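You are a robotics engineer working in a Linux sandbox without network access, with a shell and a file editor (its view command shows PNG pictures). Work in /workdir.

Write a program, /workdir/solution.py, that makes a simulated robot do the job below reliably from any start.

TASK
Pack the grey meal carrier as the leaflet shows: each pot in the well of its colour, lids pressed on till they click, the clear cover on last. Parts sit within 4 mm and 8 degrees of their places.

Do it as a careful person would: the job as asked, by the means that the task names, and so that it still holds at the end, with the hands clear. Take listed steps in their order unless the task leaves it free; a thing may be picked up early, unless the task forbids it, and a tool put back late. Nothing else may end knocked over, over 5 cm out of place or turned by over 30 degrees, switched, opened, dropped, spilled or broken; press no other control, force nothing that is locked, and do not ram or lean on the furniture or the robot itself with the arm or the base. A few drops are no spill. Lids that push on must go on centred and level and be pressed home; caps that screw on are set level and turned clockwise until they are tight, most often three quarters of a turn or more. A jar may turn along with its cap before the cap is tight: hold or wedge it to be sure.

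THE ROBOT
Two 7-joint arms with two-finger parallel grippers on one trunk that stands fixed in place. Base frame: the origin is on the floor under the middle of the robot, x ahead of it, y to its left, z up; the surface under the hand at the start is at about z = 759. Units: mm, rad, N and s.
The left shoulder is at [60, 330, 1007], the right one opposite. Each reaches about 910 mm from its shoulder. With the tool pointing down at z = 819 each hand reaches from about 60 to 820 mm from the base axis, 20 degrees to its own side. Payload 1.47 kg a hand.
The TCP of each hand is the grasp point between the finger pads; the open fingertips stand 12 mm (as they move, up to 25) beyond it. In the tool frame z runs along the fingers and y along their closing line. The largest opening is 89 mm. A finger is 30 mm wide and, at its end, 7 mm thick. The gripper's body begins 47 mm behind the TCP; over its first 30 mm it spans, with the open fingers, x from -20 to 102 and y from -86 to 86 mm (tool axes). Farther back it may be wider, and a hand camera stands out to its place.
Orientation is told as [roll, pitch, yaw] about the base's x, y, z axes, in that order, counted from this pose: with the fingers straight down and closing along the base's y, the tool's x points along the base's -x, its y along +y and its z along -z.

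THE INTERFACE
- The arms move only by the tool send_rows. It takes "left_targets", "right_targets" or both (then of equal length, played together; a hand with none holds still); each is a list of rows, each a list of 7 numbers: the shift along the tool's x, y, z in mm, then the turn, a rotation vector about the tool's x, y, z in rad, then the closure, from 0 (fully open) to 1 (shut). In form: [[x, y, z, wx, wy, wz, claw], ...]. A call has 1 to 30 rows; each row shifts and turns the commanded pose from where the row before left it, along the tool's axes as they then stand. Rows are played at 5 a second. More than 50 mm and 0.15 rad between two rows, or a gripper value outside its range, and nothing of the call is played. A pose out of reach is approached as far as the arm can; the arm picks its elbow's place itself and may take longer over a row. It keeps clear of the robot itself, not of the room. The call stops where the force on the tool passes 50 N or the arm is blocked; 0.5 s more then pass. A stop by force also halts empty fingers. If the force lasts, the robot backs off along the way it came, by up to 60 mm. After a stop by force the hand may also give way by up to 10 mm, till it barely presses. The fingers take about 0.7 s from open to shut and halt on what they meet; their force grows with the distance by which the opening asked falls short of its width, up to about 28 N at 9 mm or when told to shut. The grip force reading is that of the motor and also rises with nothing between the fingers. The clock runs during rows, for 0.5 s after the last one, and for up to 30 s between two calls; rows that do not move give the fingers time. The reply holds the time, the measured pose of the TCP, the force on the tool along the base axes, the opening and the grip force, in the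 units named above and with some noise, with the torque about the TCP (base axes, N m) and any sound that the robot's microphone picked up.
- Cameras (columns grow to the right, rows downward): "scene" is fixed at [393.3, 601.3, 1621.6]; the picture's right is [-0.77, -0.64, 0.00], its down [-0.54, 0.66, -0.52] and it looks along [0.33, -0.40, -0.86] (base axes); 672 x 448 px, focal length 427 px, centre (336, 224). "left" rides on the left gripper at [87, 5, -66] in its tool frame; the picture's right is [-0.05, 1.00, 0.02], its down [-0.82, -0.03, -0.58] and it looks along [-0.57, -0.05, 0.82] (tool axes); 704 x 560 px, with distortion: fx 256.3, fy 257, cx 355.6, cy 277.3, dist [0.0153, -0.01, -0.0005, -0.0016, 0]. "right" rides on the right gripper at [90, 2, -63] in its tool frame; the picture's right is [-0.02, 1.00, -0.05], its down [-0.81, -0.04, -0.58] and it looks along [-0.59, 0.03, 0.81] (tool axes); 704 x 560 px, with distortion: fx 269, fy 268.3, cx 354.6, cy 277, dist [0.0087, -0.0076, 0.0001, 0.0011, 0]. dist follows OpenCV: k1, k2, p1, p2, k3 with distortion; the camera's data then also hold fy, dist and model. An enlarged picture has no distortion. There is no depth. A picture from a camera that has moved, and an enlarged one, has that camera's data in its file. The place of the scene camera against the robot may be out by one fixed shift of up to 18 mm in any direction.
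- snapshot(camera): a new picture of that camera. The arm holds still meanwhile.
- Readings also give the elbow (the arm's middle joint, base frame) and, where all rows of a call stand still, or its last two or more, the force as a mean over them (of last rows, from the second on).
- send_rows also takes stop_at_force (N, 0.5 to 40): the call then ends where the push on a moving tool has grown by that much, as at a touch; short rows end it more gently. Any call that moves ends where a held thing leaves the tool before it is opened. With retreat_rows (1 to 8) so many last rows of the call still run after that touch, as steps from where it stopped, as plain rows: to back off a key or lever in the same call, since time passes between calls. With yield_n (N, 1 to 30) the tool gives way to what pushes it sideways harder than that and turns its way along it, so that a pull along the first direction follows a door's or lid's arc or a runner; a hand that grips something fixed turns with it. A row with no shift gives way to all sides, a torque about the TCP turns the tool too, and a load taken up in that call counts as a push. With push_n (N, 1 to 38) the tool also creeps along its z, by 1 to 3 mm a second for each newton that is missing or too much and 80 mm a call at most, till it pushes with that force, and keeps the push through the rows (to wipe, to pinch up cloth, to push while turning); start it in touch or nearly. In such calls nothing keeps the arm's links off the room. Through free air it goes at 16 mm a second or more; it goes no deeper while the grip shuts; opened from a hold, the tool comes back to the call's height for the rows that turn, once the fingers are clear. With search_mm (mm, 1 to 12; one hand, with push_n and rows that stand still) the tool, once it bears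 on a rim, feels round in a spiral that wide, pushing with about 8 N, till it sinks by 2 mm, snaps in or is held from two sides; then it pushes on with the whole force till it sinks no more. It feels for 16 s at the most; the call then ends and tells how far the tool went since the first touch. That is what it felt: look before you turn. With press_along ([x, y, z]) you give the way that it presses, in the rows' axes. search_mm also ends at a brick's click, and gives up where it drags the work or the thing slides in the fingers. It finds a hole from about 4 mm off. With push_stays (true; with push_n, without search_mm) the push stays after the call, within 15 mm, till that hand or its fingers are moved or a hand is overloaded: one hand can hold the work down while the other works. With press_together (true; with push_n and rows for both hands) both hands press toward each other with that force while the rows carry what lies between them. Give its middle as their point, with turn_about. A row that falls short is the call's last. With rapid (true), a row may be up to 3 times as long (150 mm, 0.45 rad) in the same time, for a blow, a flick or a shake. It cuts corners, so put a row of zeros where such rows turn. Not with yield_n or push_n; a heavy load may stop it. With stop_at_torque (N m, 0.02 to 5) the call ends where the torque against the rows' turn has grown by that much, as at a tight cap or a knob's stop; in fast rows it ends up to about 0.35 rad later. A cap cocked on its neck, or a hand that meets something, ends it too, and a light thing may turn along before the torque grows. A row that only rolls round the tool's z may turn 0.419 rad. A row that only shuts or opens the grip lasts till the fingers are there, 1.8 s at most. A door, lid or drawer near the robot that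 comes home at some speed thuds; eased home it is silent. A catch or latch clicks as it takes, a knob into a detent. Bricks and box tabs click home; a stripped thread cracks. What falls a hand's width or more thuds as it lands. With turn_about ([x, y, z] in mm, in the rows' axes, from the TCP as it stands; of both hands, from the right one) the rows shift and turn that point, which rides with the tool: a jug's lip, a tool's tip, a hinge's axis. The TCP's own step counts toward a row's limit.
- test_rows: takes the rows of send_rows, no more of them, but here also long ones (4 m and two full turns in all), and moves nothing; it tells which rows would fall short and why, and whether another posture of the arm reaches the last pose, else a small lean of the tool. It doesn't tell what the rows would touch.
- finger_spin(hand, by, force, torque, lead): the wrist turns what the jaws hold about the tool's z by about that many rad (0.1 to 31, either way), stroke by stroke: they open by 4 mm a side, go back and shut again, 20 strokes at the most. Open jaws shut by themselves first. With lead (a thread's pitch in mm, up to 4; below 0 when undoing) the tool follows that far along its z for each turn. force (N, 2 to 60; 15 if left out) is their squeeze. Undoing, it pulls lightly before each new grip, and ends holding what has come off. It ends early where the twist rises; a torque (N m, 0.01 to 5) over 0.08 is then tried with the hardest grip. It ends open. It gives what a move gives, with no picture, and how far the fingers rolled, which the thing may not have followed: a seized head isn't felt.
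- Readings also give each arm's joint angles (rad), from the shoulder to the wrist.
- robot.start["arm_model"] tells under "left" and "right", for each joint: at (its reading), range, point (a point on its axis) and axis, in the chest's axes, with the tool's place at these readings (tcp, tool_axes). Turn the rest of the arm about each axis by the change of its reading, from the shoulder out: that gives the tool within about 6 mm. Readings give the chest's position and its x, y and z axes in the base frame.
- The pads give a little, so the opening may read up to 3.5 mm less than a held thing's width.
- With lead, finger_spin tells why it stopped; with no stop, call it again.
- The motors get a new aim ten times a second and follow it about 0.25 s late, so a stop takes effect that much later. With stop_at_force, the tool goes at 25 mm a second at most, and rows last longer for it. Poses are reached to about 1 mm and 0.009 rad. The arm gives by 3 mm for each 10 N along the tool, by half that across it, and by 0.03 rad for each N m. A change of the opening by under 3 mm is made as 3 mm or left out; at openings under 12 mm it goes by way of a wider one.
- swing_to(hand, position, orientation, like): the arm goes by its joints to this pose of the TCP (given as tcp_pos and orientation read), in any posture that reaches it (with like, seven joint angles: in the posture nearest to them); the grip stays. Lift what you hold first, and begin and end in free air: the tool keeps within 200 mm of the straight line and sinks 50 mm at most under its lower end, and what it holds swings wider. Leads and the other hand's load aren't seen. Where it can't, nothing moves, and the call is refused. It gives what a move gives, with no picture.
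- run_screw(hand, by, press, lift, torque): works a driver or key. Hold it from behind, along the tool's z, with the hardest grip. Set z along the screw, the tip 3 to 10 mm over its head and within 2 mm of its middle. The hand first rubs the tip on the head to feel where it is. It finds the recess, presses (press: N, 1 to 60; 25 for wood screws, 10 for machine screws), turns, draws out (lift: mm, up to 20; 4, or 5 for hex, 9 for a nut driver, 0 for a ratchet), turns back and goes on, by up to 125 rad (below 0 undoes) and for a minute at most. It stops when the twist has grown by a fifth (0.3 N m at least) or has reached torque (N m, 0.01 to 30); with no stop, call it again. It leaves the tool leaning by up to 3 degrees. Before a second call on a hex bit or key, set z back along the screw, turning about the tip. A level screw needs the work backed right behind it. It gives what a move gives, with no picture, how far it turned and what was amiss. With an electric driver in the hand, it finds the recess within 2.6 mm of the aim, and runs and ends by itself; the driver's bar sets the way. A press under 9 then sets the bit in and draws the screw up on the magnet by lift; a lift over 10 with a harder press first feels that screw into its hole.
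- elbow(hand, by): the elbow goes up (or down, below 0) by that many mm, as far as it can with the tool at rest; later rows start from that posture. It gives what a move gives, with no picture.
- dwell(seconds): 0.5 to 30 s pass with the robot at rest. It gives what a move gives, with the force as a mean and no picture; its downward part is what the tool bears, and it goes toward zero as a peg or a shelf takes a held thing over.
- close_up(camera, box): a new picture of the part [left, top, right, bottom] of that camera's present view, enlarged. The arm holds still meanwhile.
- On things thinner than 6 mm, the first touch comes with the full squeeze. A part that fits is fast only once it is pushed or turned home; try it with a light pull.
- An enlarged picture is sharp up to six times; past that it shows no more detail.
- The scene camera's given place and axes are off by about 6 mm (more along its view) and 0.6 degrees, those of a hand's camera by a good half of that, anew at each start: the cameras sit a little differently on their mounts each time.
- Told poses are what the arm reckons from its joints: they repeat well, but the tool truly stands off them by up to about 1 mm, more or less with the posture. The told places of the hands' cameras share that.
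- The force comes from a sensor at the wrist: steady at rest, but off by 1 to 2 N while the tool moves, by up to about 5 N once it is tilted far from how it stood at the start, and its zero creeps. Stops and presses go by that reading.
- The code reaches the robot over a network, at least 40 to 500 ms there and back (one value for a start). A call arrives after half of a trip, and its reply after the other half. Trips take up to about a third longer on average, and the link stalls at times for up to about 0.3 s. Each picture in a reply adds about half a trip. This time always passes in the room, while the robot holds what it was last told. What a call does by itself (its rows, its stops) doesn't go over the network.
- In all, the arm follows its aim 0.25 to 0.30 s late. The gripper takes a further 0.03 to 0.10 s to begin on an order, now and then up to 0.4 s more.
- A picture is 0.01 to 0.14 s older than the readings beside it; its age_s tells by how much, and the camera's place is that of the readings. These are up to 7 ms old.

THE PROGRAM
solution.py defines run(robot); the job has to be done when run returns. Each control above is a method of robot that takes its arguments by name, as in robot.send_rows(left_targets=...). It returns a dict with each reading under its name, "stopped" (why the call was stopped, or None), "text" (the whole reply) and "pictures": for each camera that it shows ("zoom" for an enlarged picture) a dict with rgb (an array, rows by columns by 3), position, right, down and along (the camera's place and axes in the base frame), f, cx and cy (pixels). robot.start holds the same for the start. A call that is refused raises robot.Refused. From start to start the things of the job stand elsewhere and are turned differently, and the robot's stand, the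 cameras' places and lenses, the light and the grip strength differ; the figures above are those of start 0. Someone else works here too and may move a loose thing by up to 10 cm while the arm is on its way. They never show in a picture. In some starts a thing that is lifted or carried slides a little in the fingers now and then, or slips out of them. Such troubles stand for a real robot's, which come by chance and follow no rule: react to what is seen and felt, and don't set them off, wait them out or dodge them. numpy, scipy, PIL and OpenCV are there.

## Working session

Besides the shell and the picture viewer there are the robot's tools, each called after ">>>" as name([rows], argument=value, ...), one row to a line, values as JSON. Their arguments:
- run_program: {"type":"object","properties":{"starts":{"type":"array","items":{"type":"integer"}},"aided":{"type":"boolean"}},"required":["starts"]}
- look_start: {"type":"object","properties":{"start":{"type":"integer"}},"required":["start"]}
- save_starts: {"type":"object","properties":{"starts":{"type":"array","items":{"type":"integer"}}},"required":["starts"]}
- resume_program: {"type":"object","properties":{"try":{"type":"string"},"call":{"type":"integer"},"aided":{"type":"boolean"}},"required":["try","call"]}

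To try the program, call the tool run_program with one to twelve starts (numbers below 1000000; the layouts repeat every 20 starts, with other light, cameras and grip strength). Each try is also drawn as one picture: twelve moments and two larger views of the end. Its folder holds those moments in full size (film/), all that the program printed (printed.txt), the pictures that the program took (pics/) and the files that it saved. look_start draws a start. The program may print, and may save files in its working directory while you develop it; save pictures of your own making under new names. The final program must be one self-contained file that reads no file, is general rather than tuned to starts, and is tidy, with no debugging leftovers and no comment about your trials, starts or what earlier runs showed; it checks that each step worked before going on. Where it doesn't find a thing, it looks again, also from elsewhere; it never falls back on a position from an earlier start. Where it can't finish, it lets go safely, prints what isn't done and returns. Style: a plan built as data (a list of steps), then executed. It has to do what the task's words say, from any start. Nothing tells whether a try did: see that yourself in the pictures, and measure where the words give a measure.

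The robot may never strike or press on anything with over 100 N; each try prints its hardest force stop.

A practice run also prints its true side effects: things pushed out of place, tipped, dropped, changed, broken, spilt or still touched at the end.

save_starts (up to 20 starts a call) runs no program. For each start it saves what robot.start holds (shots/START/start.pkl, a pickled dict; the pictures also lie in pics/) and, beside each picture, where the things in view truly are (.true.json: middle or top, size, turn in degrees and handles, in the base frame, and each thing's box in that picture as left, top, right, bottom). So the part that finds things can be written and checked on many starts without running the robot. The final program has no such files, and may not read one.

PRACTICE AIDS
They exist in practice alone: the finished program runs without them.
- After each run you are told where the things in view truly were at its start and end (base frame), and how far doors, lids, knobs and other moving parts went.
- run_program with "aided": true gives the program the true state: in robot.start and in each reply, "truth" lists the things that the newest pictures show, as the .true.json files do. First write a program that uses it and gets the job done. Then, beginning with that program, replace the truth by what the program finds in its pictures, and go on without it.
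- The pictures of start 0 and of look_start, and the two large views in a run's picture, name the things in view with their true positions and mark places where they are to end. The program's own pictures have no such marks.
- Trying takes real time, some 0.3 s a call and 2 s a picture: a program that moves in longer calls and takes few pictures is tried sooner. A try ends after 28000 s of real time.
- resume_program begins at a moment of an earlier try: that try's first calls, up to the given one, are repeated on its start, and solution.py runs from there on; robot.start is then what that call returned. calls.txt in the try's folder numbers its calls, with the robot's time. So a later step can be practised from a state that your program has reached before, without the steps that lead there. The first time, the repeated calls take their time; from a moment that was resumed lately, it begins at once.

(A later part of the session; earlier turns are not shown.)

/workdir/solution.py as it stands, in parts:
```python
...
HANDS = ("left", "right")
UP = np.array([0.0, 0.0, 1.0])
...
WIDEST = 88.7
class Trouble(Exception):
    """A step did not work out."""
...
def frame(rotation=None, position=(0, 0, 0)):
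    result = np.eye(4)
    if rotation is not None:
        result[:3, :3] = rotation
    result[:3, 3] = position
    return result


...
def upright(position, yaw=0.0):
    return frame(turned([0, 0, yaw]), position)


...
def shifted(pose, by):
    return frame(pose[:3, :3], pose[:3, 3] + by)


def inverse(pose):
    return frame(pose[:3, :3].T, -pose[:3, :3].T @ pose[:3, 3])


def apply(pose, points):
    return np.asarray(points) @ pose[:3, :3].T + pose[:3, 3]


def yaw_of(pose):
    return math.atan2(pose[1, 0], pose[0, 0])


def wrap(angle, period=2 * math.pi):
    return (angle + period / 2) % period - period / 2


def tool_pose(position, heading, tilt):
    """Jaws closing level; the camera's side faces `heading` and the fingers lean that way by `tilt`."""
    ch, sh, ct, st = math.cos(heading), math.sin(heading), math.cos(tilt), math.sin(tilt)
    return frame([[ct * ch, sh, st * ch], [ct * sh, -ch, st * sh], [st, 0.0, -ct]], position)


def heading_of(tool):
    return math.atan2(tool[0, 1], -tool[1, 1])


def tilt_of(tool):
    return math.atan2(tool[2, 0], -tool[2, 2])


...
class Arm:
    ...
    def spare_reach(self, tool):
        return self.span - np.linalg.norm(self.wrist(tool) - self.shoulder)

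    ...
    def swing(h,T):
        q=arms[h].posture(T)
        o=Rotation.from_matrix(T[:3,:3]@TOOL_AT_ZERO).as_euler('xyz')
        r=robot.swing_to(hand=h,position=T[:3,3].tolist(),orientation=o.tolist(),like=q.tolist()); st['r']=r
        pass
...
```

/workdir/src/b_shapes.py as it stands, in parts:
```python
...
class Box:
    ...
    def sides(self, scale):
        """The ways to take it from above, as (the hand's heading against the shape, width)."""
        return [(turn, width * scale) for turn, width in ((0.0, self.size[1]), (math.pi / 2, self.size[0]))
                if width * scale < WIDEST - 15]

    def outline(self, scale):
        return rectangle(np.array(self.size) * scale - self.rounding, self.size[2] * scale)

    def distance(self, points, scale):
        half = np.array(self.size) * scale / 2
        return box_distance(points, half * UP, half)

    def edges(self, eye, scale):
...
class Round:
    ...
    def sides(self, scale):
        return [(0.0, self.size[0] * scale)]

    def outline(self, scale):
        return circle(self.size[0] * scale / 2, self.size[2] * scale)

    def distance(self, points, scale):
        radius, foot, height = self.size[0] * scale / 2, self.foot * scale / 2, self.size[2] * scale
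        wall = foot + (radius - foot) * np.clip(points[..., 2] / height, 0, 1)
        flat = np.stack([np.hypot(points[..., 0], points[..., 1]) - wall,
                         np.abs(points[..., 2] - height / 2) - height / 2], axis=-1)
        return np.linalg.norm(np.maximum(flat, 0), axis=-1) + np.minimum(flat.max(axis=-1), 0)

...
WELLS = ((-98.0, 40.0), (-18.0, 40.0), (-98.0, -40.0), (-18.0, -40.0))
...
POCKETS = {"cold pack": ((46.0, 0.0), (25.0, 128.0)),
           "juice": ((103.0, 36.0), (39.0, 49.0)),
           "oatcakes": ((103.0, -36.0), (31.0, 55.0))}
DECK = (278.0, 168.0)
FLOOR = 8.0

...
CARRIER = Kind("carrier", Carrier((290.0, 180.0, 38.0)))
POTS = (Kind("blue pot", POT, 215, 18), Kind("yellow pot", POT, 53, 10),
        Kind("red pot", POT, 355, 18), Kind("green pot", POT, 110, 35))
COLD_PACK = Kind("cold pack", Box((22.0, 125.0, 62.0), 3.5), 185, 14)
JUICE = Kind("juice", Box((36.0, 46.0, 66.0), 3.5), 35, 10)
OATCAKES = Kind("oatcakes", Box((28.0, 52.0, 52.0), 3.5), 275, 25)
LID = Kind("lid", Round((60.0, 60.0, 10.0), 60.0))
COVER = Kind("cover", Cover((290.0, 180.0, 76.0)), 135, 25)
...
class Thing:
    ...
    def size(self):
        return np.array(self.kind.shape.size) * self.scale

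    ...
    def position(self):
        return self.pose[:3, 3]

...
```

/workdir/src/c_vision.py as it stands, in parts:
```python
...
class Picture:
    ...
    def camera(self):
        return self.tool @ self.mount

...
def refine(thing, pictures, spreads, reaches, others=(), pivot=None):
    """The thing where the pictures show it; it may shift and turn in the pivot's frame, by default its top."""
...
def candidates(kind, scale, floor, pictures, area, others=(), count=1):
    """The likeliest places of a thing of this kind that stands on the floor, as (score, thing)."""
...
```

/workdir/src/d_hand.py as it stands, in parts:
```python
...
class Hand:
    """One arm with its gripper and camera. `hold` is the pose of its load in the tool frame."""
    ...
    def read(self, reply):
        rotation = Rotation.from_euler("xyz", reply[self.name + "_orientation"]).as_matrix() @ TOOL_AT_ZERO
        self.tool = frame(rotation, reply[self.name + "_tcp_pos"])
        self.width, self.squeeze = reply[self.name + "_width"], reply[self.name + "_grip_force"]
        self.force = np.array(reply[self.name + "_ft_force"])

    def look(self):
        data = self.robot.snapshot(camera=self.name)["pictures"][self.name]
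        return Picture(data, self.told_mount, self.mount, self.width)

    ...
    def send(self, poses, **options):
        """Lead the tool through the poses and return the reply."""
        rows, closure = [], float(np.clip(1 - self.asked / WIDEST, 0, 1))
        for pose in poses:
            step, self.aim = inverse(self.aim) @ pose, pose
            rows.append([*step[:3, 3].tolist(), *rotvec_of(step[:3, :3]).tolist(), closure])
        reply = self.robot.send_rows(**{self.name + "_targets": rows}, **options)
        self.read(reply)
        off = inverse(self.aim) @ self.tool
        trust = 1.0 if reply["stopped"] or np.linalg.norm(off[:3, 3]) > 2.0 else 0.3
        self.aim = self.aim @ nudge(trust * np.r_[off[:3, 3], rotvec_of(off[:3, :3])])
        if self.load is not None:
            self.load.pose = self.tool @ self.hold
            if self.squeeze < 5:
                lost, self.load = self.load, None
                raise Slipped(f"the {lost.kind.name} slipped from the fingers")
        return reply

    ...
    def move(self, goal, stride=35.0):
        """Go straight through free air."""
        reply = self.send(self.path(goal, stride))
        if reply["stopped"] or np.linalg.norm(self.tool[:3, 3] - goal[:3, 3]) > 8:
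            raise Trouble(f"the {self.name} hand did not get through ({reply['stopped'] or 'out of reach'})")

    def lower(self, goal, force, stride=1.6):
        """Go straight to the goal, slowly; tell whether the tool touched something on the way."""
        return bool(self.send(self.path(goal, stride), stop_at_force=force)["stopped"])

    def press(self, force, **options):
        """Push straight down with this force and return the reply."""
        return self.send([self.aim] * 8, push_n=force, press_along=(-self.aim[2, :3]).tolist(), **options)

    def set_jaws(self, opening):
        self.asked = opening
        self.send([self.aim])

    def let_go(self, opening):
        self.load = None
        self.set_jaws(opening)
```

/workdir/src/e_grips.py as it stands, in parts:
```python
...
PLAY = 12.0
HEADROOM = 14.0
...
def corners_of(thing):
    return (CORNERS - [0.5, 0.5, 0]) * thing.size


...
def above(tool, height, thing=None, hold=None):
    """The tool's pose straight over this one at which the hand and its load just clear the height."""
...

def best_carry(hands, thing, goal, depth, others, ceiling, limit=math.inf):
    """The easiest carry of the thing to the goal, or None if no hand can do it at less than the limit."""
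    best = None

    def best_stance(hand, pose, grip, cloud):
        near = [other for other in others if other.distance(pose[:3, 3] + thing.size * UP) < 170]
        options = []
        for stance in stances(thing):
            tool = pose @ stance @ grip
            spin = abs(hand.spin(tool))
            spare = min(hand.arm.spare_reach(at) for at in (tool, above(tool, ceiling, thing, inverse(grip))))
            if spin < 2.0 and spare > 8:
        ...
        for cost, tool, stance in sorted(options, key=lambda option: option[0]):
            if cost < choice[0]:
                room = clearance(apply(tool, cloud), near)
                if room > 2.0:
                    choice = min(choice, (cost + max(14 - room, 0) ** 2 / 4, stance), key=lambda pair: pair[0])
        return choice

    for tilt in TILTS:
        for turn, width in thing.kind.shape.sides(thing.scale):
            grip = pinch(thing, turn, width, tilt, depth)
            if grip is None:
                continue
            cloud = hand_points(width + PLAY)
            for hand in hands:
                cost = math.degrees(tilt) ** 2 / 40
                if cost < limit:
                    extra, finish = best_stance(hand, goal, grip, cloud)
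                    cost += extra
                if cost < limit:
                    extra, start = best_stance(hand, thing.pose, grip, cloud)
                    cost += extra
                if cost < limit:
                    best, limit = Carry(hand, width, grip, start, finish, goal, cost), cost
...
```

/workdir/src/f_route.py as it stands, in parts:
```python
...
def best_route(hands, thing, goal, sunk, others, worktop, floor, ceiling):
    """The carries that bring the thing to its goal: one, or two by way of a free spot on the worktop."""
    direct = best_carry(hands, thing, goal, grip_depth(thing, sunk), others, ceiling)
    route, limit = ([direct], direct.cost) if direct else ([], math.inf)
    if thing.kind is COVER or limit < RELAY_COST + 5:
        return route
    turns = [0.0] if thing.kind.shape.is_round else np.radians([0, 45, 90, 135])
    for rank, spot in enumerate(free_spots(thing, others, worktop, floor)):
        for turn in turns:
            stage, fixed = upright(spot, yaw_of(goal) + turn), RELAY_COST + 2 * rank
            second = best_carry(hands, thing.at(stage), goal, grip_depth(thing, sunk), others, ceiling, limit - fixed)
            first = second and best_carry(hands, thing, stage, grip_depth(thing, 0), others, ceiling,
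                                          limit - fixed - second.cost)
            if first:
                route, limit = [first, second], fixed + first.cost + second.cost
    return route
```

```bash
cd /workdir && python - <<'E'
s=open('src/b_shapes.py').read()
s=s.replace('''                if width * scale < WIDEST - 15]

''','''                if width * scale < WIDEST - 15]

    def diagonals(self, scale):
        """The ways to take it by two opposite corners."""
        x, y = np.array(self.size[:2]) * scale - 2 * self.rounding
        width = math.hypot(x, y) + 2 * self.rounding
        return [(sign * math.atan2(x, y), width) for sign in (1, -1) if width < WIDEST - 15]

''',1)
s=s.replace('''        return [(0.0, self.size[0] * scale)]

''','''        return [(0.0, self.size[0] * scale)]

    def diagonals(self, scale):
        return []

''',1)
open('src/b_shapes.py','w').write(s)
s=open('src/e_grips.py').read()
s=s.replace('''def best_carry(hands, thing, goal, depth, others, ceiling, limit=math.inf):
    """The easiest carry of the thing to the goal, or None if no hand can do it at less than the limit."""
    best = None
''','''def best_carry(hands, thing, goal, depth, others, ceiling, limit=math.inf, rough=False):
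    """The easiest carry of the thing to the goal, or None if none costs less than the limit.

    A rough carry, which needs no exact turn at its goal, may take a box by its corners."""
    best, shape = None, thing.kind.shape
    ways = [(0.0, *way) for way in shape.sides(thing.scale)]
    ways += [(45.0, *way) for way in shape.diagonals(thing.scale) if rough]
''')
s=s.replace("for turn, width in thing.kind.shape.sides(thing.scale):","for risk, turn, width in ways:").replace("cost = math.degrees(tilt) ** 2 / 40","cost = risk + math.degrees(tilt) ** 2 / 40")
open('src/e_grips.py','w').write(s)
s=open('src/f_route.py').read()
s=s.replace("limit - fixed - second.cost)","limit - fixed - second.cost, rough=True)")
open('src/f_route.py','w').write(s)
E
cat > src/g_packer.py <<'E'


# ---------------------------------------------------------------- the job

NOMINAL_TOP = 759.0
WHOLE_TOP = ((440, 1020), (-420, 700))
OVERVIEWS = {"left": ((570, 400, 0), (560, 140, -15)), "right": ((590, -200, 0), (620, -20, 20))}
CARRIER_VIEWS = {"left": ((-50, 20, 130, -10, 30), (-30, -30, 150, -100, 10), (-30, 50, 150, 80, 10)),
                 "right": ((-70, -80, 150, 40, 35),)}
PARKED = {"left": (430, 430, 0), "right": (430, -430, 0)}
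LOOSE = (COLD_PACK, COVER, OATCAKES, *POTS, JUICE, LID, LID, LID, LID)
STANDING = (3.0, 3.0, 0.3, 0, 0, 0.1)
LEDGE = 28.0
LID_SKIRT = 6.0


def view_pose(x, y, heading, height=1000.0, tilt=35.0):
    return tool_pose((x, y, height), math.radians(heading), math.radians(tilt))


def around(position, radius):
    return tuple((middle - radius, middle + radius) for middle in position[:2])


@dataclass
class Place:
    """Where a thing belongs: `offset` from the foot of its host, and how deep it is sunk there."""
    host: Thing
    offset: tuple
    sunk: float = 0.0

    @property
    def pose(self):
        return self.host.pose @ frame(None, self.offset)


class Packer:
    def __init__(self, robot):
        self.hands = [Hand(robot, name) for name in HANDS]
        self.things, self.carrier, self.worktop, self.busy = [], None, None, None

    # ------------------------------------------------------------ getting about

    @property
    def floor(self):
        return self.carrier.position[2]

    @property
    def ceiling(self):
        """The height over which nothing is in the way."""
        if self.carrier is None:
            return NOMINAL_TOP + 120
        held = [hand.load for hand in self.hands]
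        return HEADROOM + max([self.floor + COVER.shape.size[2] * self.carrier.scale] +
                              [thing.position[2] + thing.size[2] for thing in self.things if thing not in held])

    def besides(self, *things):
        return [other for other in self.things if other not in things]

    def rise(self, hand):
        clear = above(hand.aim, self.ceiling, hand.load, hand.hold)
        if clear[2, 3] > hand.aim[2, 3] + 3:
            hand.move(clear, 25.0)

    def park(self, hand):
        self.travel(hand, view_pose(*PARKED[hand.name], tilt=20.0))
        self.busy = None

    def travel(self, hand, goal):
        """Go over everything to the goal, or to the free air straight above it."""
        if self.busy not in (None, hand):
            self.park(self.busy)
        self.busy = hand
        if not hand.ready:
            return hand.swing(goal)
        self.rise(hand)
        if hand.load is None:
            hand.asked = WIDEST
        hand.move(max(goal, above(goal, self.ceiling, hand.load, hand.hold), key=lambda pose: pose[2, 3]))

    def look_from(self, hand, pose):
        self.travel(hand, pose)
        return hand.look()

    def overview(self, hand):
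        return [self.look_from(hand, view_pose(*view)) for view in OVERVIEWS[hand.name]]

    # ------------------------------------------------------------ finding things

    def survey(self):
        """Find the carrier, calibrate both cameras on it, and find all the loose things."""
        left, right = self.hands
        self.park(right)
        pictures = self.overview(left)
        self.carrier = self.find_carrier(left, pictures)
        self.things = [self.carrier]
        self.carrier = self.things[0] = self.calibrate(left, pictures, (3, 3, 3, 0.02, 0.02))
        more = self.overview(right)[::-1]
        self.calibrate(right, more, (0.7, 0.7, 0.7, 0.002, 1e-5))
        for kind in LOOSE:
            found = self.search(kind, pictures + more, WHOLE_TOP, self.things) or self.hunt(kind, self.things)
            self.things.append(found)
        self.worktop = cv2.convexHull(np.float32([thing.position[:2] for thing in self.things]))

    def find_carrier(self, hand, pictures):
        for retry in (None, (600, 270, -10), (600, 30, -20)):
            if retry:
                pictures.append(self.look_from(hand, view_pose(*retry)))
            guesses = [candidates(CARRIER, scale, NOMINAL_TOP, pictures[-1:], around(pictures[-1].camera[:3, 3], 280))[0]
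                       for scale in (0.9, 0.94, 0.98, 1.02)]
            for _, guess in sorted(guesses, key=lambda guess: -guess[0])[:2]:
                _, carrier, result = calibrate(pictures, guess, (8, 8, 8, 0.05, 0.04))
                if result.agreeing > 0.75:
                    return carrier
        raise Trouble("the carrier was not found")

    def calibrate(self, hand, pictures, spreads):
        x, y, z = self.carrier.position
        views = [view_pose(x + dx, y + dy, heading, z + dz, tilt) for dx, dy, dz, heading, tilt in CARRIER_VIEWS[hand.name]]
        close = [self.look_from(hand, view) for view in views if hand.arm.spare_reach(view) > 5]
        hand.mount, carrier, result = calibrate(pictures + close, self.carrier, spreads)
        log('calib', hand.name, len(close), result.agreeing, carrier.position, carrier.scale)  #DEV
        if result.agreeing < 0.7:
            raise Trouble(f"the {hand.name} camera could not be calibrated on the carrier")
        for picture in pictures:
            picture.mount = hand.mount
        return carrier

    def search(self, kind, pictures, area, others):
        """A thing of this kind that stands in the area and is none of the others, or None."""
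        for score, guess in candidates(kind, self.carrier.scale, self.floor, pictures, area, others, 3):
            found, result = refine(guess, pictures, STANDING, (5, 3, 2), others)
            apart = all(other.distance(found.position + 4 * UP) > 0.3 * min(found.size[:2]) or other.packed
                        for other in others)
            log('search', kind.name, score, result.agreeing, result.seen, apart, found.position)  #DEV
            if score > 0.35 and result.agreeing > 0.55 and result.seen > 25 and apart:
                return found
        return None

    def hunt(self, kind, others, near=None):
        """Look for a thing from one place after another, beginning over where it was last seen."""
        views = [(hand, view_pose(x, y, heading)) for hand in self.hands for x, y, heading in OVERVIEWS[hand.name]]
        views += [(self.hands[1], view_pose(760, -140, 15, 960, 40)), (self.hands[1], view_pose(720, 20, 30, 960, 40))]
        if near is not None:
            views.sort(key=lambda view: np.linalg.norm(view[1][:2, 3] - near[:2]))
        pictures = []
        for hand, view in views:
            pictures.append(self.look_from(hand, view))
            found = self.search(kind, pictures[-1:], WHOLE_TOP, others)
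            if found:
                return found
        raise Trouble(f"the {kind.name} was not found")

    def put(self, thing, pose):
        """Note a thing's pose; what is packed goes along with the carrier."""
        change = pose @ inverse(thing.pose)
        for moved in [thing] + [other for other in self.things if other.packed and thing is self.carrier]:
            moved.pose = change @ moved.pose

    def review(self, picture, wanted):
        """Check on the loose things in the picture; tell whether all are still about where they were."""
        unchanged = True
        for thing in self.things:
            if thing.packed or thing is self.carrier or any(thing is hand.load for hand in self.hands):
                continue
            others = self.besides(thing)
            seen, result = refine(thing, [picture], STANDING, (8, 5, 3, 2), others)
            if thing is wanted or result.agreeing < 0.5 and result.seen > 40: log('review', thing.kind.name, result.agreeing, result.seen, seen.position - thing.position)  #DEV
            if result.seen < 40 and thing is not wanted:
                continue
            if result.agreeing < 0.5 or result.seen < 25:
                seen = self.search(thing.kind, [picture], around(thing.position, 200), others)
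                if seen is None and thing is wanted:
                    thing.pose = self.hunt(thing.kind, others, thing.position).pose
                    return False
            if seen is not None:
                turn = 0 if thing.kind.shape.is_round else wrap(yaw_of(seen.pose) - yaw_of(thing.pose))
                moved = np.linalg.norm(seen.position - thing.position) > 6 or abs(turn) > 0.15
                if moved or thing is wanted:
                    thing.pose = seen.pose
                unchanged &= not moved
        return unchanged

    def locate_carrier(self, picture):
        others = [thing for thing in self.besides(self.carrier) if thing.kind is not COVER]
        seen, result = refine(self.carrier, [picture], (2, 2, 0.5, 0, 0, 0.02), (8, 5, 3, 2, 2), others)
        log('carrier', result.agreeing, result.seen, result.values[:3], np.degrees(result.values[5]))  #DEV
        if result.agreeing < 0.55:
            raise Trouble("the carrier is not where it was")
        self.put(self.carrier, seen.pose)

    def measure_hold(self, hand, picture, spreads):
        """See how the load sits in the fingers: along their heading, across and up, and the turns about those."""
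        thing = hand.load
        thing.pose = picture.tool @ hand.hold
        pivot = upright(picture.tool[:3, 3], heading_of(picture.tool))
        seen, result = refine(thing, [picture], spreads, (12, 8, 5, 3, 2, 2), pivot=pivot)
        log('hold', result.agreeing, result.seen, result.values[:3], np.degrees(result.values[3:]), result.doubt[[0, 2]])  #DEV
        if result.agreeing < 0.45:
            raise Trouble(f"the {thing.kind.name} does not sit in the fingers as it should")
        thing.pose, hand.hold = seen.pose, inverse(picture.tool) @ seen.pose

    # ------------------------------------------------------------ taking and carrying

    def take(self, thing, carry):
        """Take the thing up; tell False if the look before it shows that something has been moved."""
        hand = carry.hand
        if not self.review(self.look_from(hand, thing.pose @ carry.start @ carry.grip), thing):
            return False
        thing.pose = thing.pose @ carry.start
        grasp = thing.pose @ carry.grip
        hand.asked = carry.width + PLAY
        hand.move(above(grasp, thing.position[2] + thing.size[2] + 8) if False else above(grasp, self.ceiling))
        if hand.lower(grasp, 7.0, 4.0) and hand.tool[2, 3] > grasp[2, 3] + 2:
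            raise Trouble(f"the fingers met something on their way down to the {thing.kind.name}")
        hand.set_jaws(max(carry.width - (10 if thing.kind in (LID, COVER) else 6), 0))
        log('grip', carry.width, hand.width, hand.squeeze, hand.force)  #DEV
        if hand.squeeze < 8 or abs(hand.width - carry.width) > 5:
            hand.set_jaws(carry.width + PLAY)
            raise Trouble(f"the fingers missed the {thing.kind.name}")
        hand.load, hand.hold = thing, inverse(hand.tool) @ thing.pose
        self.measure_hold(hand, hand.look(), (2.0, 1.0, 0.4, 0.003, 0.01, 0.02))
        self.rise(hand)
        return True

    def set_down(self, hand, pose):
        """Stand the load on the worktop."""
        thing = hand.load
        picture = self.look_from(hand, pose @ inverse(hand.hold))
        self.measure_hold(hand, picture, (1.5, 0.3, 1.5, 0.003, 0.04, 0.005))
        self.review(picture, None)
        tool = pose @ inverse(hand.hold)
        hand.move(above(tool, self.ceiling, thing, hand.hold))
        hand.lower(shifted(tool, 6 * UP), 5.0, 5.0) or hand.lower(shifted(tool, -4 * UP), 3.0, 1.2)
        log('down', hand.tool[2, 3] - tool[2, 3], hand.force)  #DEV
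        if hand.tool[2, 3] > tool[2, 3] + 5:
            raise Trouble(f"something is in the way where the {thing.kind.name} was to stand")
        thing.pose = upright([*thing.position[:2], self.floor], yaw_of(thing.pose))
        self.release(hand)

    def release(self, hand):
        hand.let_go(min(hand.width + PLAY, WIDEST))
        self.rise(hand)

    def route(self, thing, place, others):
        return best_route(self.hands, thing, place.pose, place.sunk, others, self.worktop, self.floor, self.ceiling)

    def bring(self, thing, place):
        """Bring the thing over its place; return the hand and the stance in which the thing is to go in."""
        for _ in range(8):
            route = self.route(thing, place, self.besides(thing))
            log('route', thing.kind.name, [(c.hand.name, round(math.degrees(tilt_of(c.grip))), round(c.cost)) for c in route], [c.goal[:2, 3].round() for c in route])  #DEV
            if not route:
                raise Trouble(f"no hand can get at the {thing.kind.name}")
            carry = route[0]
            if self.take(thing, carry):
                if len(route) == 1:
                    self.travel(carry.hand, place.pose @ carry.finish @ inverse(carry.hand.hold))
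                    return carry.hand, carry.finish
                self.set_down(carry.hand, carry.goal @ carry.finish)
        raise Trouble(f"the {thing.kind.name} could not be taken up")

    def line_up(self, hand, place, stance):
        """The tool's pose that has the load in its place, from one picture of both."""
        picture = hand.look()
        self.measure_hold(hand, picture, (1.5, 0.3, 1.5, 0.003, 0.04, 0.003))
        self.locate_carrier(picture)
        return place.pose @ stance @ inverse(hand.hold)

    # ------------------------------------------------------------ the steps

    def seat(self, thing, place):
        """Put a thing into its well or pocket."""
        hand, stance = self.bring(thing, place)
        tool = self.line_up(hand, place, stance)
        hand.move(shifted(tool, (place.sunk + 10) * UP), 15.0)
        for attempt in range(4):
            tool = self.line_up(hand, place, stance)
            hand.move(shifted(tool, (place.sunk + 6) * UP))
            hand.lower(shifted(tool, -6 * UP), 5.0)
            log('seat', hand.tool[:3, 3] - tool[:3, 3], hand.force)  #DEV
            if hand.tool[2, 3] < tool[2, 3] + 8:
                break
            hand.move(shifted(tool, (place.sunk + 10) * UP), 10.0)
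        else:
            raise Trouble(f"the {thing.kind.name} did not go in")
        self.release(hand)
        thing.packed = True
        self.inspect(hand.look(), thing, place)

    def inspect(self, picture, thing, place):
        self.locate_carrier(picture)
        seen, result = refine(thing, [picture], (2, 2, 2, 0.02, 0.02, 0.03), (8, 5, 3, 2), self.besides(thing))
        log('inspect', result.agreeing, result.seen, apply(inverse(place.pose), seen.position), np.degrees(result.values[3:]))  #DEV
        thing.pose = upright(seen.position, yaw_of(seen.pose))

    def cap(self, lid, place):
        """Press a lid onto a pot."""
        hand, stance = self.bring(lid, place)
        tool = self.line_up(hand, place, stance)
        hand.move(shifted(tool, 14 * UP), 15.0)
        tool = self.line_up(hand, place, stance)
        hand.move(shifted(tool, 11 * UP))
        hand.lower(shifted(tool, -4 * UP), 3.0, 1.0)
        log('touch', hand.tool[:3, 3] - tool[:3, 3], hand.force)  #DEV
        for force in (10, 22, 38):
            reply = hand.press(force)
            log('press', force, hand.tool[:3, 3] - tool[:3, 3], hand.force, hand.width)  #DEV
        self.release(hand)
        lid.packed = True
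        self.inspect(hand.look(), lid, place)

    def close(self, cover, place):
        """Set the cover on the carrier."""
        hand, stance = self.bring(cover, place)
        tool = self.line_up(hand, place, stance)
        hand.move(above(tool, self.ceiling, cover, hand.hold))
        hand.lower(shifted(tool, 14 * UP), 5.0, 3.0) or hand.lower(shifted(tool, -15 * UP), 6.0)
        log('cover', hand.tool[:3, 3] - tool[:3, 3], hand.force)  #DEV
        self.release(hand)
        cover.packed = True
        self.inspect(hand.look(), cover, place)

    def plan(self):
        """The leaflet's steps as (what is to be done, skill, thing, place)."""
        carrier, scale = self.carrier, self.carrier.scale
        depth = carrier.size[2] - FLOOR * scale

        def of(*kinds):
            return sorted((thing for thing in self.things if thing.kind in kinds), key=lambda thing: thing.position[0])

        def hollow(middle):
            return Place(carrier, (middle[0] * scale, middle[1] * scale, FLOOR * scale), depth)

        def pocket(kind):
            return f"{kind.name} into the carrier", self.seat, of(kind)[0], hollow(POCKETS[kind.name][0])

        wells = dict(zip((POTS[3], POTS[2], POTS[1], POTS[0]), WELLS))
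        return [pocket(COLD_PACK),
                *[(f"{pot.kind.name} into its well", self.seat, pot, hollow(wells[pot.kind])) for pot in of(*POTS)],
                *[(f"lid onto the {pot.kind.name}", self.cap, lid, Place(pot, (0, 0, pot.size[2] - LID_SKIRT * scale)))
                  for lid, pot in zip(of(LID), of(*POTS))],
                pocket(JUICE), pocket(OATCAKES),
                ("cover onto the carrier", self.close, of(COVER)[0], Place(carrier, (0, 0, LEDGE * scale)))]


def run(robot):
    packer = Packer(robot)
    packer.survey()
    for title, skill, thing, place in packer.plan():
        log('=====', title)  #DEV
        skill(thing, place)
    packer.park(packer.busy)
E
cat > src/z_dev.py <<'E'


import pickle, time
def log(*a):
    def f(x):
        if isinstance(x, (float, np.floating)): return '%.2f' % x
        if isinstance(x, np.ndarray): return '[' + ' '.join('%.1f' % v for v in x.ravel()) + ']'
        return str(x)
    LOG.write(' '.join(f(x) for x in a) + '\n'); LOG.flush()
KNOWN = ('clock', 'left_', 'right_', 'chest')
class Spy:
    def __init__(self, robot): self.robot = robot; self.start = robot.start; self.Refused = robot.Refused; self.n = 0
    def __getattr__(self, name):
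        def call(**k):
            r = getattr(self.robot, name)(**k); self.n += 1
            extra = [l for l in r['text'].split('\n') if not l.startswith(KNOWN)] if name != 'snapshot' else []
            if extra: log('   #%d' % self.n, name, r.get('clock'), extra)
            if name == 'snapshot':
                log('   #%d pic' % self.n, k['camera'])
                p = PACKER[0]; h = p.hands[HANDS.index(k['camera'])]
                SHOTS.append(dict(n=self.n, hand=h.name, told=h.told_mount, mount=h.mount, width=h.width, hold=h.hold if h.load is not None else None,
                                  things=[(t.kind.name, t.pose.copy(), t.scale, t.packed, t is h.load) for t in p.things], truth=r.get('truth')))
                pickle.dump(SHOTS, open('shots.pkl', 'wb'))
            return r
        return call
_run, _init, PACKER, SHOTS = run, Packer.__init__, [], []
def init(self, robot): _init(self, robot); PACKER.append(self)
Packer.__init__ = init
def run(robot):
    global LOG
    LOG = open('log.txt', 'w'); t0 = time.time()
    try: _run(Spy(robot))
    except Exception:
        import traceback; log(traceback.format_exc()); print('EXC', traceback.format_exc()[-300:])
    log('real', time.time() - t0, 'cpu', time.process_time())
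E
cat > build.sh <<'E'
#!/bin/bash
cd /workdir
if [ "$1" = final ]; then cat src/[a-h]_*.py | grep -v '#DEV$' > solution.py; else cat src/[a-h]_*.py src/z_dev.py > solution.py; fi
python -m py_compile solution.py && wc -l solution.py
E
chmod +x build.sh; ./build.sh
```

```text
1321 solution.py
```

>>> run_program(starts=[0], aided=true)

```text
start 0: the program ran to its end; ended at 88 s after 41 calls; force stops 0; side effects: none; picture: runs/008_start0/film.png
truly, at the start (base frame, mm): meal carrier middle [675.0, 195.0, 778.0], turned -95.0 degrees; portion pot middle [520.0, 53.0, 787.0], turned -73.0 degrees; portion pot middle [852.0, -131.0, 787.0], turned -115.0 degrees; portion pot middle [855.0, -14.0, 787.0], turned -73.0 degrees; portion pot middle [714.0, -42.0, 787.0], turned -102.0 degrees; cold pack middle [546.0, 278.0, 790.0], turned -5.0 degrees; apple juice brick middle [537.0, 156.0, 792.0], turned 19.0 degrees; oatcake packet middle [711.0, -140.0, 785.0], turned -134.0 degrees; carrier cover middle [654.0, 478.0, 796.0], turned -10.0 degrees; portion lid middle [551.0, -64.0, 764.0], turned -103.0 degrees; portion lid middle [519.0, -152.0, 764.0], turned -74.0 degrees; portion lid middle [662.0, 6.0, 764.0], turned -93.0 degrees; portion lid middle [621.0, -141.0, 764.0], turned -97.0 degrees
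truly, at the end (base frame, mm): meal carrier middle [675.0, 195.0, 778.0], turned -95.0 degrees; portion pot middle [520.0, 53.0, 787.0], turned -73.0 degrees; portion pot middle [852.0, -131.0, 787.0], turned -115.0 degrees; portion pot middle [855.0, -14.0, 787.0], turned -73.0 degrees; portion pot middle [714.0, -42.0, 787.0], turned -102.0 degrees; cold pack middle [670.0, 149.0, 801.0], turned 84.0 degrees; apple juice brick middle [537.0, 156.0, 792.0], turned 19.0 degrees; oatcake packet middle [711.0, -140.0, 785.0], turned -134.0 degrees; carrier cover middle [654.0, 478.0, 796.0], turned -10.0 degrees; portion lid middle [551.0, -64.0, 764.0], turned -103.0 degrees; portion lid middle [519.0, -152.0, 764.0], turned -74.0 degrees; portion lid middle [662.0, 6.0, 764.0], turned -93.0 degrees; portion lid middle [621.0, -141.0, 764.0], turned -97.0 degrees
EXC              ~~~~~~~~~~^^^^^^^^^^^^^^
  File "solution.py", line 1189, in bring
    if self.take(thing, carry):
       ~~~~~~~~~^^^^^^^^^^^^^^
  File "solution.py", line 1153, in take
    raise Trouble(f"the fingers missed the {thing.kind.name}")
<run_path>.Trouble: the fingers missed the green pot
```

```bash
cd /workdir && wc -l src/*; cut -c1-260 runs/008_start0/log.txt
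```

```text
  138 src/a_base.py
  251 src/b_shapes.py
  301 src/c_vision.py
   91 src/d_hand.py
  108 src/e_grips.py
   44 src/f_route.py
  353 src/g_packer.py
   47 src/gather.py
   35 src/z_dev.py
 1368 total
   #3 pic left
   #4 send_rows 8.80 ["left joints allow a turn about the tool's z of: [3.316, -3.665]"]
   #5 pic left
   #6 send_rows 17.70 ["left joints allow a turn about the tool's z of: [4.014, -3.84]"]
   #7 pic left
   #8 send_rows 21.90 ["left joints allow a turn about the tool's z of: [2.094, -4.712]"]
   #9 pic left
   #10 send_rows 28.20 ["left joints allow a turn about the tool's z of: [5.061, -1.396]"]
   #11 pic left
calib left 3 0.98 [674.6 194.9 758.7] 0.99
   #12 send_rows 32.20 ["left joints allow a turn about the tool's z of: [3.665, -4.189]"]
   #13 send_rows 34.80 ["right joints allow a turn about the tool's z of: [3.491, -3.665]"]
   #14 pic right
   #15 send_rows 36.90 ["right joints allow a turn about the tool's z of: [2.618, -4.014]"]
   #16 pic right
   #17 send_rows 38.70 ["right joints allow a turn about the tool's z of: [3.665, -3.84]"]
   #18 pic right
calib right 1 0.98 [674.6 195.1 759.0] 0.99
search cold pack 0.54 0.93 314 True [545.4 277.6 758.9]
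search cover 0.62 1.00 140 True [654.0 477.7 758.7]
search oatcakes 0.71 0.81 252 True [710.8 -140.3 758.8]
search blue pot 0.64 0.66 383 True [712.7 -42.1 758.7]
search yellow pot 0.77 0.77 410 True [854.7 -14.7 758.9]
search red pot 0.72 0.84 312 True [851.4 -131.4 758.8]
search green pot 0.68 0.84 405 True [519.6 53.3 758.5]
search juice 0.54 0.97 336 True [537.1 155.8 758.8]
search lid 0.85 0.96 255 True [661.5 5.3 758.9]
search lid 0.79 0.93 256 True [518.1 -151.9 758.8]
search lid 0.79 0.87 210 True [620.4 -141.2 758.9]
search lid 0.72 0.84 223 True [550.3 -63.8 758.8]
===== cold pack into the carrier
route cold pack [('left', 0, 10)] [array([670., 149.])]
   #19 send_rows 52.10 ["right joints allow a turn about the tool's z of: [4.189, -3.665]"]
   #20 send_rows 56.20 ["left joints allow a turn about the tool's z of: [1.396, -5.236]"]
   #21 pic left
review cold pack 0.88 144 [0.2 -0.5 0.1]
   #22 send_rows 57.90 ["left joints allow a turn about the tool's z of: [1.396, -5.236]"]
   #23 send_rows 61.30 ["left joints allow a turn about the tool's z of: [1.571, -5.236]"]
   #24 send_rows 62.90 ["left joints allow a turn about the tool's z of: [1.571, -5.236]"]
grip 21.87 22.00 16.30 [-0.3 0.1 0.1]
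   #25 pic left
hold 0.81 73 [-0.8 0.2 0.1] [0.0 -0.1 0.1] [0.3 0.4]
   #26 send_rows 64.70 ["left joints allow a turn about the tool's z of: [1.396, -4.712]"]
   #27 send_rows 68.20 ["left joints allow a turn about the tool's z of: [3.316, -3.316]"]
   #28 pic left
hold 0.97 72 [-0.1 0.0 0.4] [0.1 0.3 -0.0] [0.3 0.6]
carrier 0.97 437 [0.1 0.4 0.1] 0.05
   #29 send_rows 69.70 ["left joints allow a turn about the tool's z of: [3.316, -3.316]"]
   #30 pic left
hold 1.00 71 [0.0 -0.0 0.4] [0.0 -0.1 0.0] [0.3 0.6]
carrier 0.88 407 [-0.1 -0.3 0.2] -0.01
   #31 send_rows 70.70 ["left joints allow a turn about the tool's z of: [3.316, -3.316]"]
   #32 send_rows 76.00 ["left joints allow a turn about the tool's z of: [3.491, -3.316]", "stopped in row 23 (left hand): the force on the tool changed by as much as was asked; the commanded pose now lies on the row's line, as far along as the tool got"]
seat [0.4 -0.8 5.1] [0.3 -0.1 -0.6]
   #33 send_rows 77.10 ["left joints allow a turn about the tool's z of: [3.491, -3.316]"]
   #34 send_rows 78.20 ["left joints allow a turn about the tool's z of: [3.316, -3.316]"]
   #35 pic left
carrier 0.88 378 [0.0 -0.0 0.0] -0.04
inspect 1.00 125 [0.6 0.3 5.5] [0.2 0.2 -0.1]
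===== green pot into its well
route green pot [('left', 0, 0)] [array([723., 288.])]
   #36 send_rows 80.40 ["left joints allow a turn about the tool's z of: [3.142, -3.665]"]
   #37 pic left
review green pot 0.74 122 [0.5 -0.1 -0.1]
   #38 send_rows 81.70 ["left joints allow a turn about the tool's z of: [3.142, -3.665]"]
   #39 send_rows 85.40 ["left joints allow a turn about the tool's z of: [3.665, -3.665]"]
   #40 send_rows 86.40 ["left joints allow a turn about the tool's z of: [3.665, -3.665]"]
grip 53.29 50.40 7.50 [0.0 0.3 0.6]
   #41 send_rows 87.50 ["left joints allow a turn about the tool's z of: [3.665, -3.665]"]
Traceback (most recent call last):
  File "solution.py", line 1318, in run
    try: _run(Spy(robot))
         ~~~~^^^^^^^^^^^^
  File "solution.py", line 1285, in run
    skill(thing, place)
    ~~~~~^^^^^^^^^^^^^^
  File "solution.py", line 1207, in seat
    hand, stance = self.bring(thing, place)
                   ~~~~~~~~~~^^^^^^^^^^^^^^
  File "solution.py", line 1189, in bring
    if self.take(thing, carry):
       ~~~~~~~~~^^^^^^^^^^^^^^
  File "solution.py", line 1153, in take
    raise Trouble(f"the fingers missed the {thing.kind.name}")
<run_path>.Trouble: the fingers missed the green pot

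real 90.26 cpu 17.57
```

```bash
cd /workdir && python - <<'E'
def sub(f,*pairs):
    s=open('src/'+f).read()
    for a,b in zip(pairs[::2],pairs[1::2]):
        assert a in s,a
        s=s.replace(a,b)
    open('src/'+f,'w').write(s)
open('ed.py','w').write('''def sub(f,*pairs):
    s=open('/workdir/src/'+f).read()
    for a,b in zip(pairs[::2],pairs[1::2]):
        assert a in s,a
        s=s.replace(a,b)
    open('/workdir/src/'+f,'w').write(s)
def between(f,a,b,new):
    s=open('/workdir/src/'+f).read(); i=s.index(a); j=s.index(b,i) if b else len(s)
    open('/workdir/src/'+f,'w').write(s[:i]+new+s[j:])
''')
sub('z_dev.py',"KNOWN = ('clock', 'left_', 'right_', 'chest')","KNOWN = ('clock', 'left_', 'right_', 'chest', 'left joints', 'right joints')",
 "if extra: log(","extra = [l.replace('the force on the tool changed by as much as was asked; the commanded pose now lies on the row\\'s line, as far along as the tool got', 'touch') for l in extra]\n            if extra: log(",
 "                log('   #%d pic' % self.n, k['camera'])\n","                LOG.write('#%d ' % self.n)\n")
sub('b_shapes.py','FLOOR = 8.0','FLOOR = 12.0')
sub('d_hand.py','self.squeeze < 5','self.squeeze < 2.5')
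sub('g_packer.py',"hand.move(above(grasp, thing.position[2] + thing.size[2] + 8) if False else above(grasp, self.ceiling))","hand.move(above(grasp, self.ceiling))",
"(10 if thing.kind in (LID, COVER) else 6)","(12 if thing.kind in (LID, COVER) else 9 if thing.kind in POTS else 6)",
"if hand.squeeze < 8 or abs(hand.width - carry.width) > 5:","if hand.squeeze < 4 or abs(hand.width - carry.width + 1.5) > 5:",
"def measure_hold(self, hand, picture, spreads):","def measure_hold(self, hand, picture, spreads, notable=1.2):",
"        thing.pose, hand.hold = seen.pose, inverse(picture.tool) @ seen.pose\n","""        corners = corners_of(thing)
        if np.linalg.norm(apply(seen.pose, corners) - apply(thing.pose, corners), axis=1).max() > notable:
            log('   hold changed')  #DEV
            thing.pose, hand.hold = seen.pose, inverse(picture.tool) @ seen.pose
""",
"(2.0, 1.0, 0.4, 0.003, 0.01, 0.02))","(2.0, 1.0, 0.4, 0.003, 0.01, 0.02), 0.0)")
E
./build.sh
```

```text
1325 solution.py
```

>>> run_program(starts=[0], aided=true)

```text
start 0: the program ran to its end; ended at 251 s after 135 calls; force stops 0; side effects: none; picture: runs/009_start0/film.png
truly, at the start (base frame, mm): meal carrier middle [675.0, 195.0, 778.0], turned -95.0 degrees; portion pot middle [520.0, 53.0, 787.0], turned -73.0 degrees; portion pot middle [852.0, -131.0, 787.0], turned -115.0 degrees; portion pot middle [855.0, -14.0, 787.0], turned -73.0 degrees; portion pot middle [714.0, -42.0, 787.0], turned -102.0 degrees; cold pack middle [546.0, 278.0, 790.0], turned -5.0 degrees; apple juice brick middle [537.0, 156.0, 792.0], turned 19.0 degrees; oatcake packet middle [711.0, -140.0, 785.0], turned -134.0 degrees; carrier cover middle [654.0, 478.0, 796.0], turned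 -10.0 degrees; portion lid middle [551.0, -64.0, 764.0], turned -103.0 degrees; portion lid middle [519.0, -152.0, 764.0], turned -74.0 degrees; portion lid middle [662.0, 6.0, 764.0], turned -93.0 degrees; portion lid middle [621.0, -141.0, 764.0], turned -97.0 degrees
truly, at the end (base frame, mm): meal carrier middle [675.0, 195.0, 778.0], turned -95.0 degrees; portion pot middle [725.0, 289.0, 798.0], turned -51.0 degrees; portion pot middle [717.0, 209.0, 798.0], turned -105.0 degrees; portion pot middle [644.0, 296.0, 798.0], turned -30.0 degrees; portion pot middle [637.0, 217.0, 798.0], turned -138.0 degrees; cold pack middle [671.0, 149.0, 801.0], turned 85.0 degrees; apple juice brick middle [537.0, 156.0, 792.0], turned 19.0 degrees; oatcake packet middle [711.0, -140.0, 785.0], turned -134.0 degrees; carrier cover middle [654.0, 478.0, 796.0], turned -10.0 degrees; portion lid middle [551.0, -64.0, 764.0], turned -103.0 degrees; portion lid middle [725.0, 289.0, 825.0], turned -38.0 degrees; portion lid middle [662.0, 6.0, 764.0], turned -93.0 degrees; portion lid middle [621.0, -141.0, 764.0], turned -97.0 degrees; leaflet middle [933.0, 354.0, 891.0], turned -88.0 degrees
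EXC e "solution.py", line 996, in rise
    hand.move(clear, 25.0)
    ~~~~~~~~~^^^^^^^^^^^^^
  File "solution.py", line 765, in move
    raise Trouble(f"the {self.name} hand did not get through ({reply['stopped'] or 'out of reach'})")
<run_path>.Trouble: the left hand did not get through (out of reach)
```

```bash
cd /workdir && sed -n '/=====/,$p' runs/009_start0/log.txt | cut -c1-300
```

```text
===== cold pack into the carrier
route cold pack [('left', 0, 10)] [array([670., 149.])]
#21 review cold pack 0.90 144 [0.1 -0.9 0.1]
grip 21.86 22.00 16.40 [0.0 -0.3 0.4]
#25 hold 0.85 69 [-0.7 -0.7 0.0] [-0.0 0.2 -0.3] [0.3 0.4]
   hold changed
#28 hold 1.00 70 [0.5 0.1 0.3] [0.1 0.0 0.1] [0.3 0.6]
carrier 0.97 433 [0.1 0.3 0.1] 0.02
#30 hold 0.97 68 [0.5 0.1 0.8] [0.1 -0.1 0.1] [0.3 0.6]
carrier 0.89 405 [-0.1 -0.1 -0.0] 0.04
   #32 send_rows 74.50 ['stopped in row 24 (left hand): touch']
seat [0.8 -0.2 0.2] [-0.3 -0.2 -0.1]
#35 carrier 0.88 378 [0.1 0.2 0.2] -0.00
inspect 1.00 125 [0.4 1.0 1.4] [0.2 0.2 0.1]
===== green pot into its well
route green pot [('left', 0, 0)] [array([723., 288.])]
#37 review green pot 0.70 122 [0.4 -0.7 -0.0]
grip 53.27 49.70 13.20 [-0.3 0.2 1.3]
#41 hold 0.72 75 [-0.8 -0.5 -0.3] [-0.0 0.9 0.0] [0.3 0.3]
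   hold changed
#44 hold 0.87 76 [-1.7 -0.0 -1.5] [0.0 -1.6 0.0] [0.3 0.3]
   hold changed
carrier 1.00 271 [-0.1 -0.3 -0.2] -0.03
#46 hold 0.95 76 [-0.1 -0.1 -0.0] [-0.0 -0.0 0.0] [0.3 0.3]
carrier 0.93 191 [-0.4 -0.5 -0.4] -0.19
   #48 send_rows 97.10 ['stopped in row 24 (left hand): touch']
seat [0.0 0.3 -1.6] [-0.1 0.3 0.2]
#51 carrier 0.93 278 [0.2 -0.1 0.2] 0.34
inspect 0.73 86 [-0.5 -0.3 -3.8] [-0.1 -0.8 -0.0]
===== blue pot into its well
route blue pot [('left', 15, 10)] [array([636., 216.])]
#53 review blue pot 0.91 108 [1.8 -0.1 0.0]
grip 53.27 50.00 13.10 [-0.1 0.1 0.0]
#57 hold 0.80 78 [-0.6 0.1 -0.3] [-0.0 0.4 0.0] [0.2 0.3]
   hold changed
#60 hold 0.96 78 [-0.3 -0.1 -1.1] [-0.0 0.0 -0.0] [0.2 0.3]
carrier 1.00 304 [-0.4 0.2 0.3] -0.17
#62 hold 0.94 78 [-0.3 -0.0 -0.9] [-0.0 -0.0 0.0] [0.2 0.3]
carrier 0.96 245 [0.5 0.0 0.1] 0.06
   #64 send_rows 122.00 ['stopped in row 24 (left hand): touch']
seat [0.9 -0.2 -0.2] [-0.1 -0.2 0.2]
#67 carrier 0.98 315 [-0.2 -0.0 0.1] -0.01
inspect 0.78 90 [0.8 0.4 1.0] [-0.2 0.1 -0.0]
===== red pot into its well
route red pot [('right', 30, 25), ('left', 0, 7)] [array([525.,  20.]), array([716., 209.])]
#70 review red pot 0.95 108 [1.1 0.1 -0.0]
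grip 53.27 50.00 14.40 [-0.8 0.0 1.0]
#74 hold 0.90 71 [-0.2 -0.2 -0.1] [-0.0 0.1 0.0] [0.1 0.3]
   hold changed
#77 hold 0.82 71 [-0.3 -0.1 -0.7] [-0.0 -0.1 -0.0] [0.2 0.5]
   #80 send_rows 152.00 ['stopped in row 8 (right hand): touch']
down -0.58 [-0.6 -0.1 0.7]
route red pot [('left', 0, 7)] [array([716., 209.])]
#85 review red pot 0.75 122 [1.2 -1.6 -0.1]
grip 53.27 50.40 15.70 [-0.3 0.6 0.9]
#89 hold 0.72 77 [-1.8 -0.1 -0.1] [-0.0 0.2 0.0] [0.3 0.4]
   hold changed
#92 hold 1.00 79 [-0.2 -0.1 -1.9] [-0.0 0.3 0.0] [0.3 0.3]
   hold changed
carrier 0.98 213 [-0.1 0.1 -0.2] 0.12
#94 hold 0.97 79 [-0.2 -0.0 -0.2] [0.0 0.0 0.0] [0.3 0.3]
carrier 0.91 201 [0.0 0.0 -0.1] 0.07
   #96 send_rows 180.20 ['stopped in row 24 (left hand): touch']
seat [1.2 -0.0 -1.7] [0.1 0.0 0.3]
#99 carrier 0.94 285 [0.2 0.1 0.1] -0.07
inspect 0.83 89 [1.3 1.8 0.5] [-0.3 -0.3 -0.0]
===== yellow pot into its well
route yellow pot [('right', 45, 61)] [array([644., 296.])]
#102 review yellow pot 0.98 64 [0.1 0.3 0.0]
grip 53.27 50.40 16.10 [-0.9 -0.7 0.7]
#106 hold 0.71 38 [0.6 0.3 -0.1] [0.0 -0.0 0.0] [0.2 0.4]
   hold changed
#109 hold 0.87 38 [0.2 -0.1 -0.3] [-0.0 0.0 -0.0] [0.3 0.5]
carrier 0.85 33 [0.1 -0.2 -0.0] -0.49
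#111 hold 0.87 38 [0.2 -0.1 -0.3] [-0.0 -0.0 -0.0] [0.3 0.5]
carrier 0.70 57 [0.5 0.4 0.1] 0.35
   #113 send_rows 211.10 ['stopped in row 24 (right hand): touch']
seat [0.4 1.0 0.8] [-0.6 -0.2 0.8]
#116 carrier 0.93 86 [-0.6 -0.1 -0.1] 0.14
inspect 0.72 64 [-1.2 1.8 4.3] [0.0 0.0 -0.0]
===== lid onto the green pot
route lid [('left', 0, 5)] [array([723., 289.])]
#119 review lid 0.97 79 [0.6 -0.3 -0.0]
grip 59.63 59.20 28.30 [0.0 -0.4 -0.2]
#123 hold 0.99 62 [0.2 -0.8 -0.1] [-0.0 0.1 -0.0] [0.2 0.3]
   hold changed
#126 hold 0.98 62 [-0.2 -0.0 -0.3] [-0.0 0.3 -0.0] [0.3 0.6]
carrier 0.85 134 [-0.5 -0.3 -0.5] -0.01
#128 hold 1.00 62 [-0.1 -0.0 -0.2] [-0.0 0.3 -0.0] [0.4 0.6]
carrier 0.82 90 [0.5 -0.6 -0.2] -0.04
   #130 send_rows 241.50 ['stopped in row 5 (left hand): touch']
touch [1.2 -0.4 9.9] [0.0 -0.1 -0.2]
press 10 [2.0 -0.3 4.3] [-1.9 0.1 9.8] 59.20
   #132 send_rows 246.00 ['heard: snap']
press 22 [4.1 -0.6 -0.3] [-3.6 0.0 20.5] 58.90
press 38 [5.6 -0.5 -19.5] [-11.9 0.9 37.8] 58.00
Traceback (most recent call last):
  File "solution.py", line 1322, in run
    try: _run(Spy(robot))
         ~~~~^^^^^^^^^^^^
  File "solution.py", line 1288, in run
    skill(thing, place)
    ~~~~~^^^^^^^^^^^^^^
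  File "solution.py", line 1245, in cap
    self.release(hand)
    ~~~~~~~~~~~~^^^^^^
  File "solution.py", line 1179, in release
    self.rise(hand)
    ~~~~~~~~~^^^^^^
  File "solution.py", line 996, in rise
    hand.move(clear, 25.0)
    ~~~~~~~~~^^^^^^^^^^^^^
  File "solution.py", line 765, in move
    raise Trouble(f"the {self.name} hand did not get through ({reply['stopped'] or 'out of reach'})")
<run_path>.Trouble: the left hand did not get through (out of reach)

real 269.71 cpu 20.57
```

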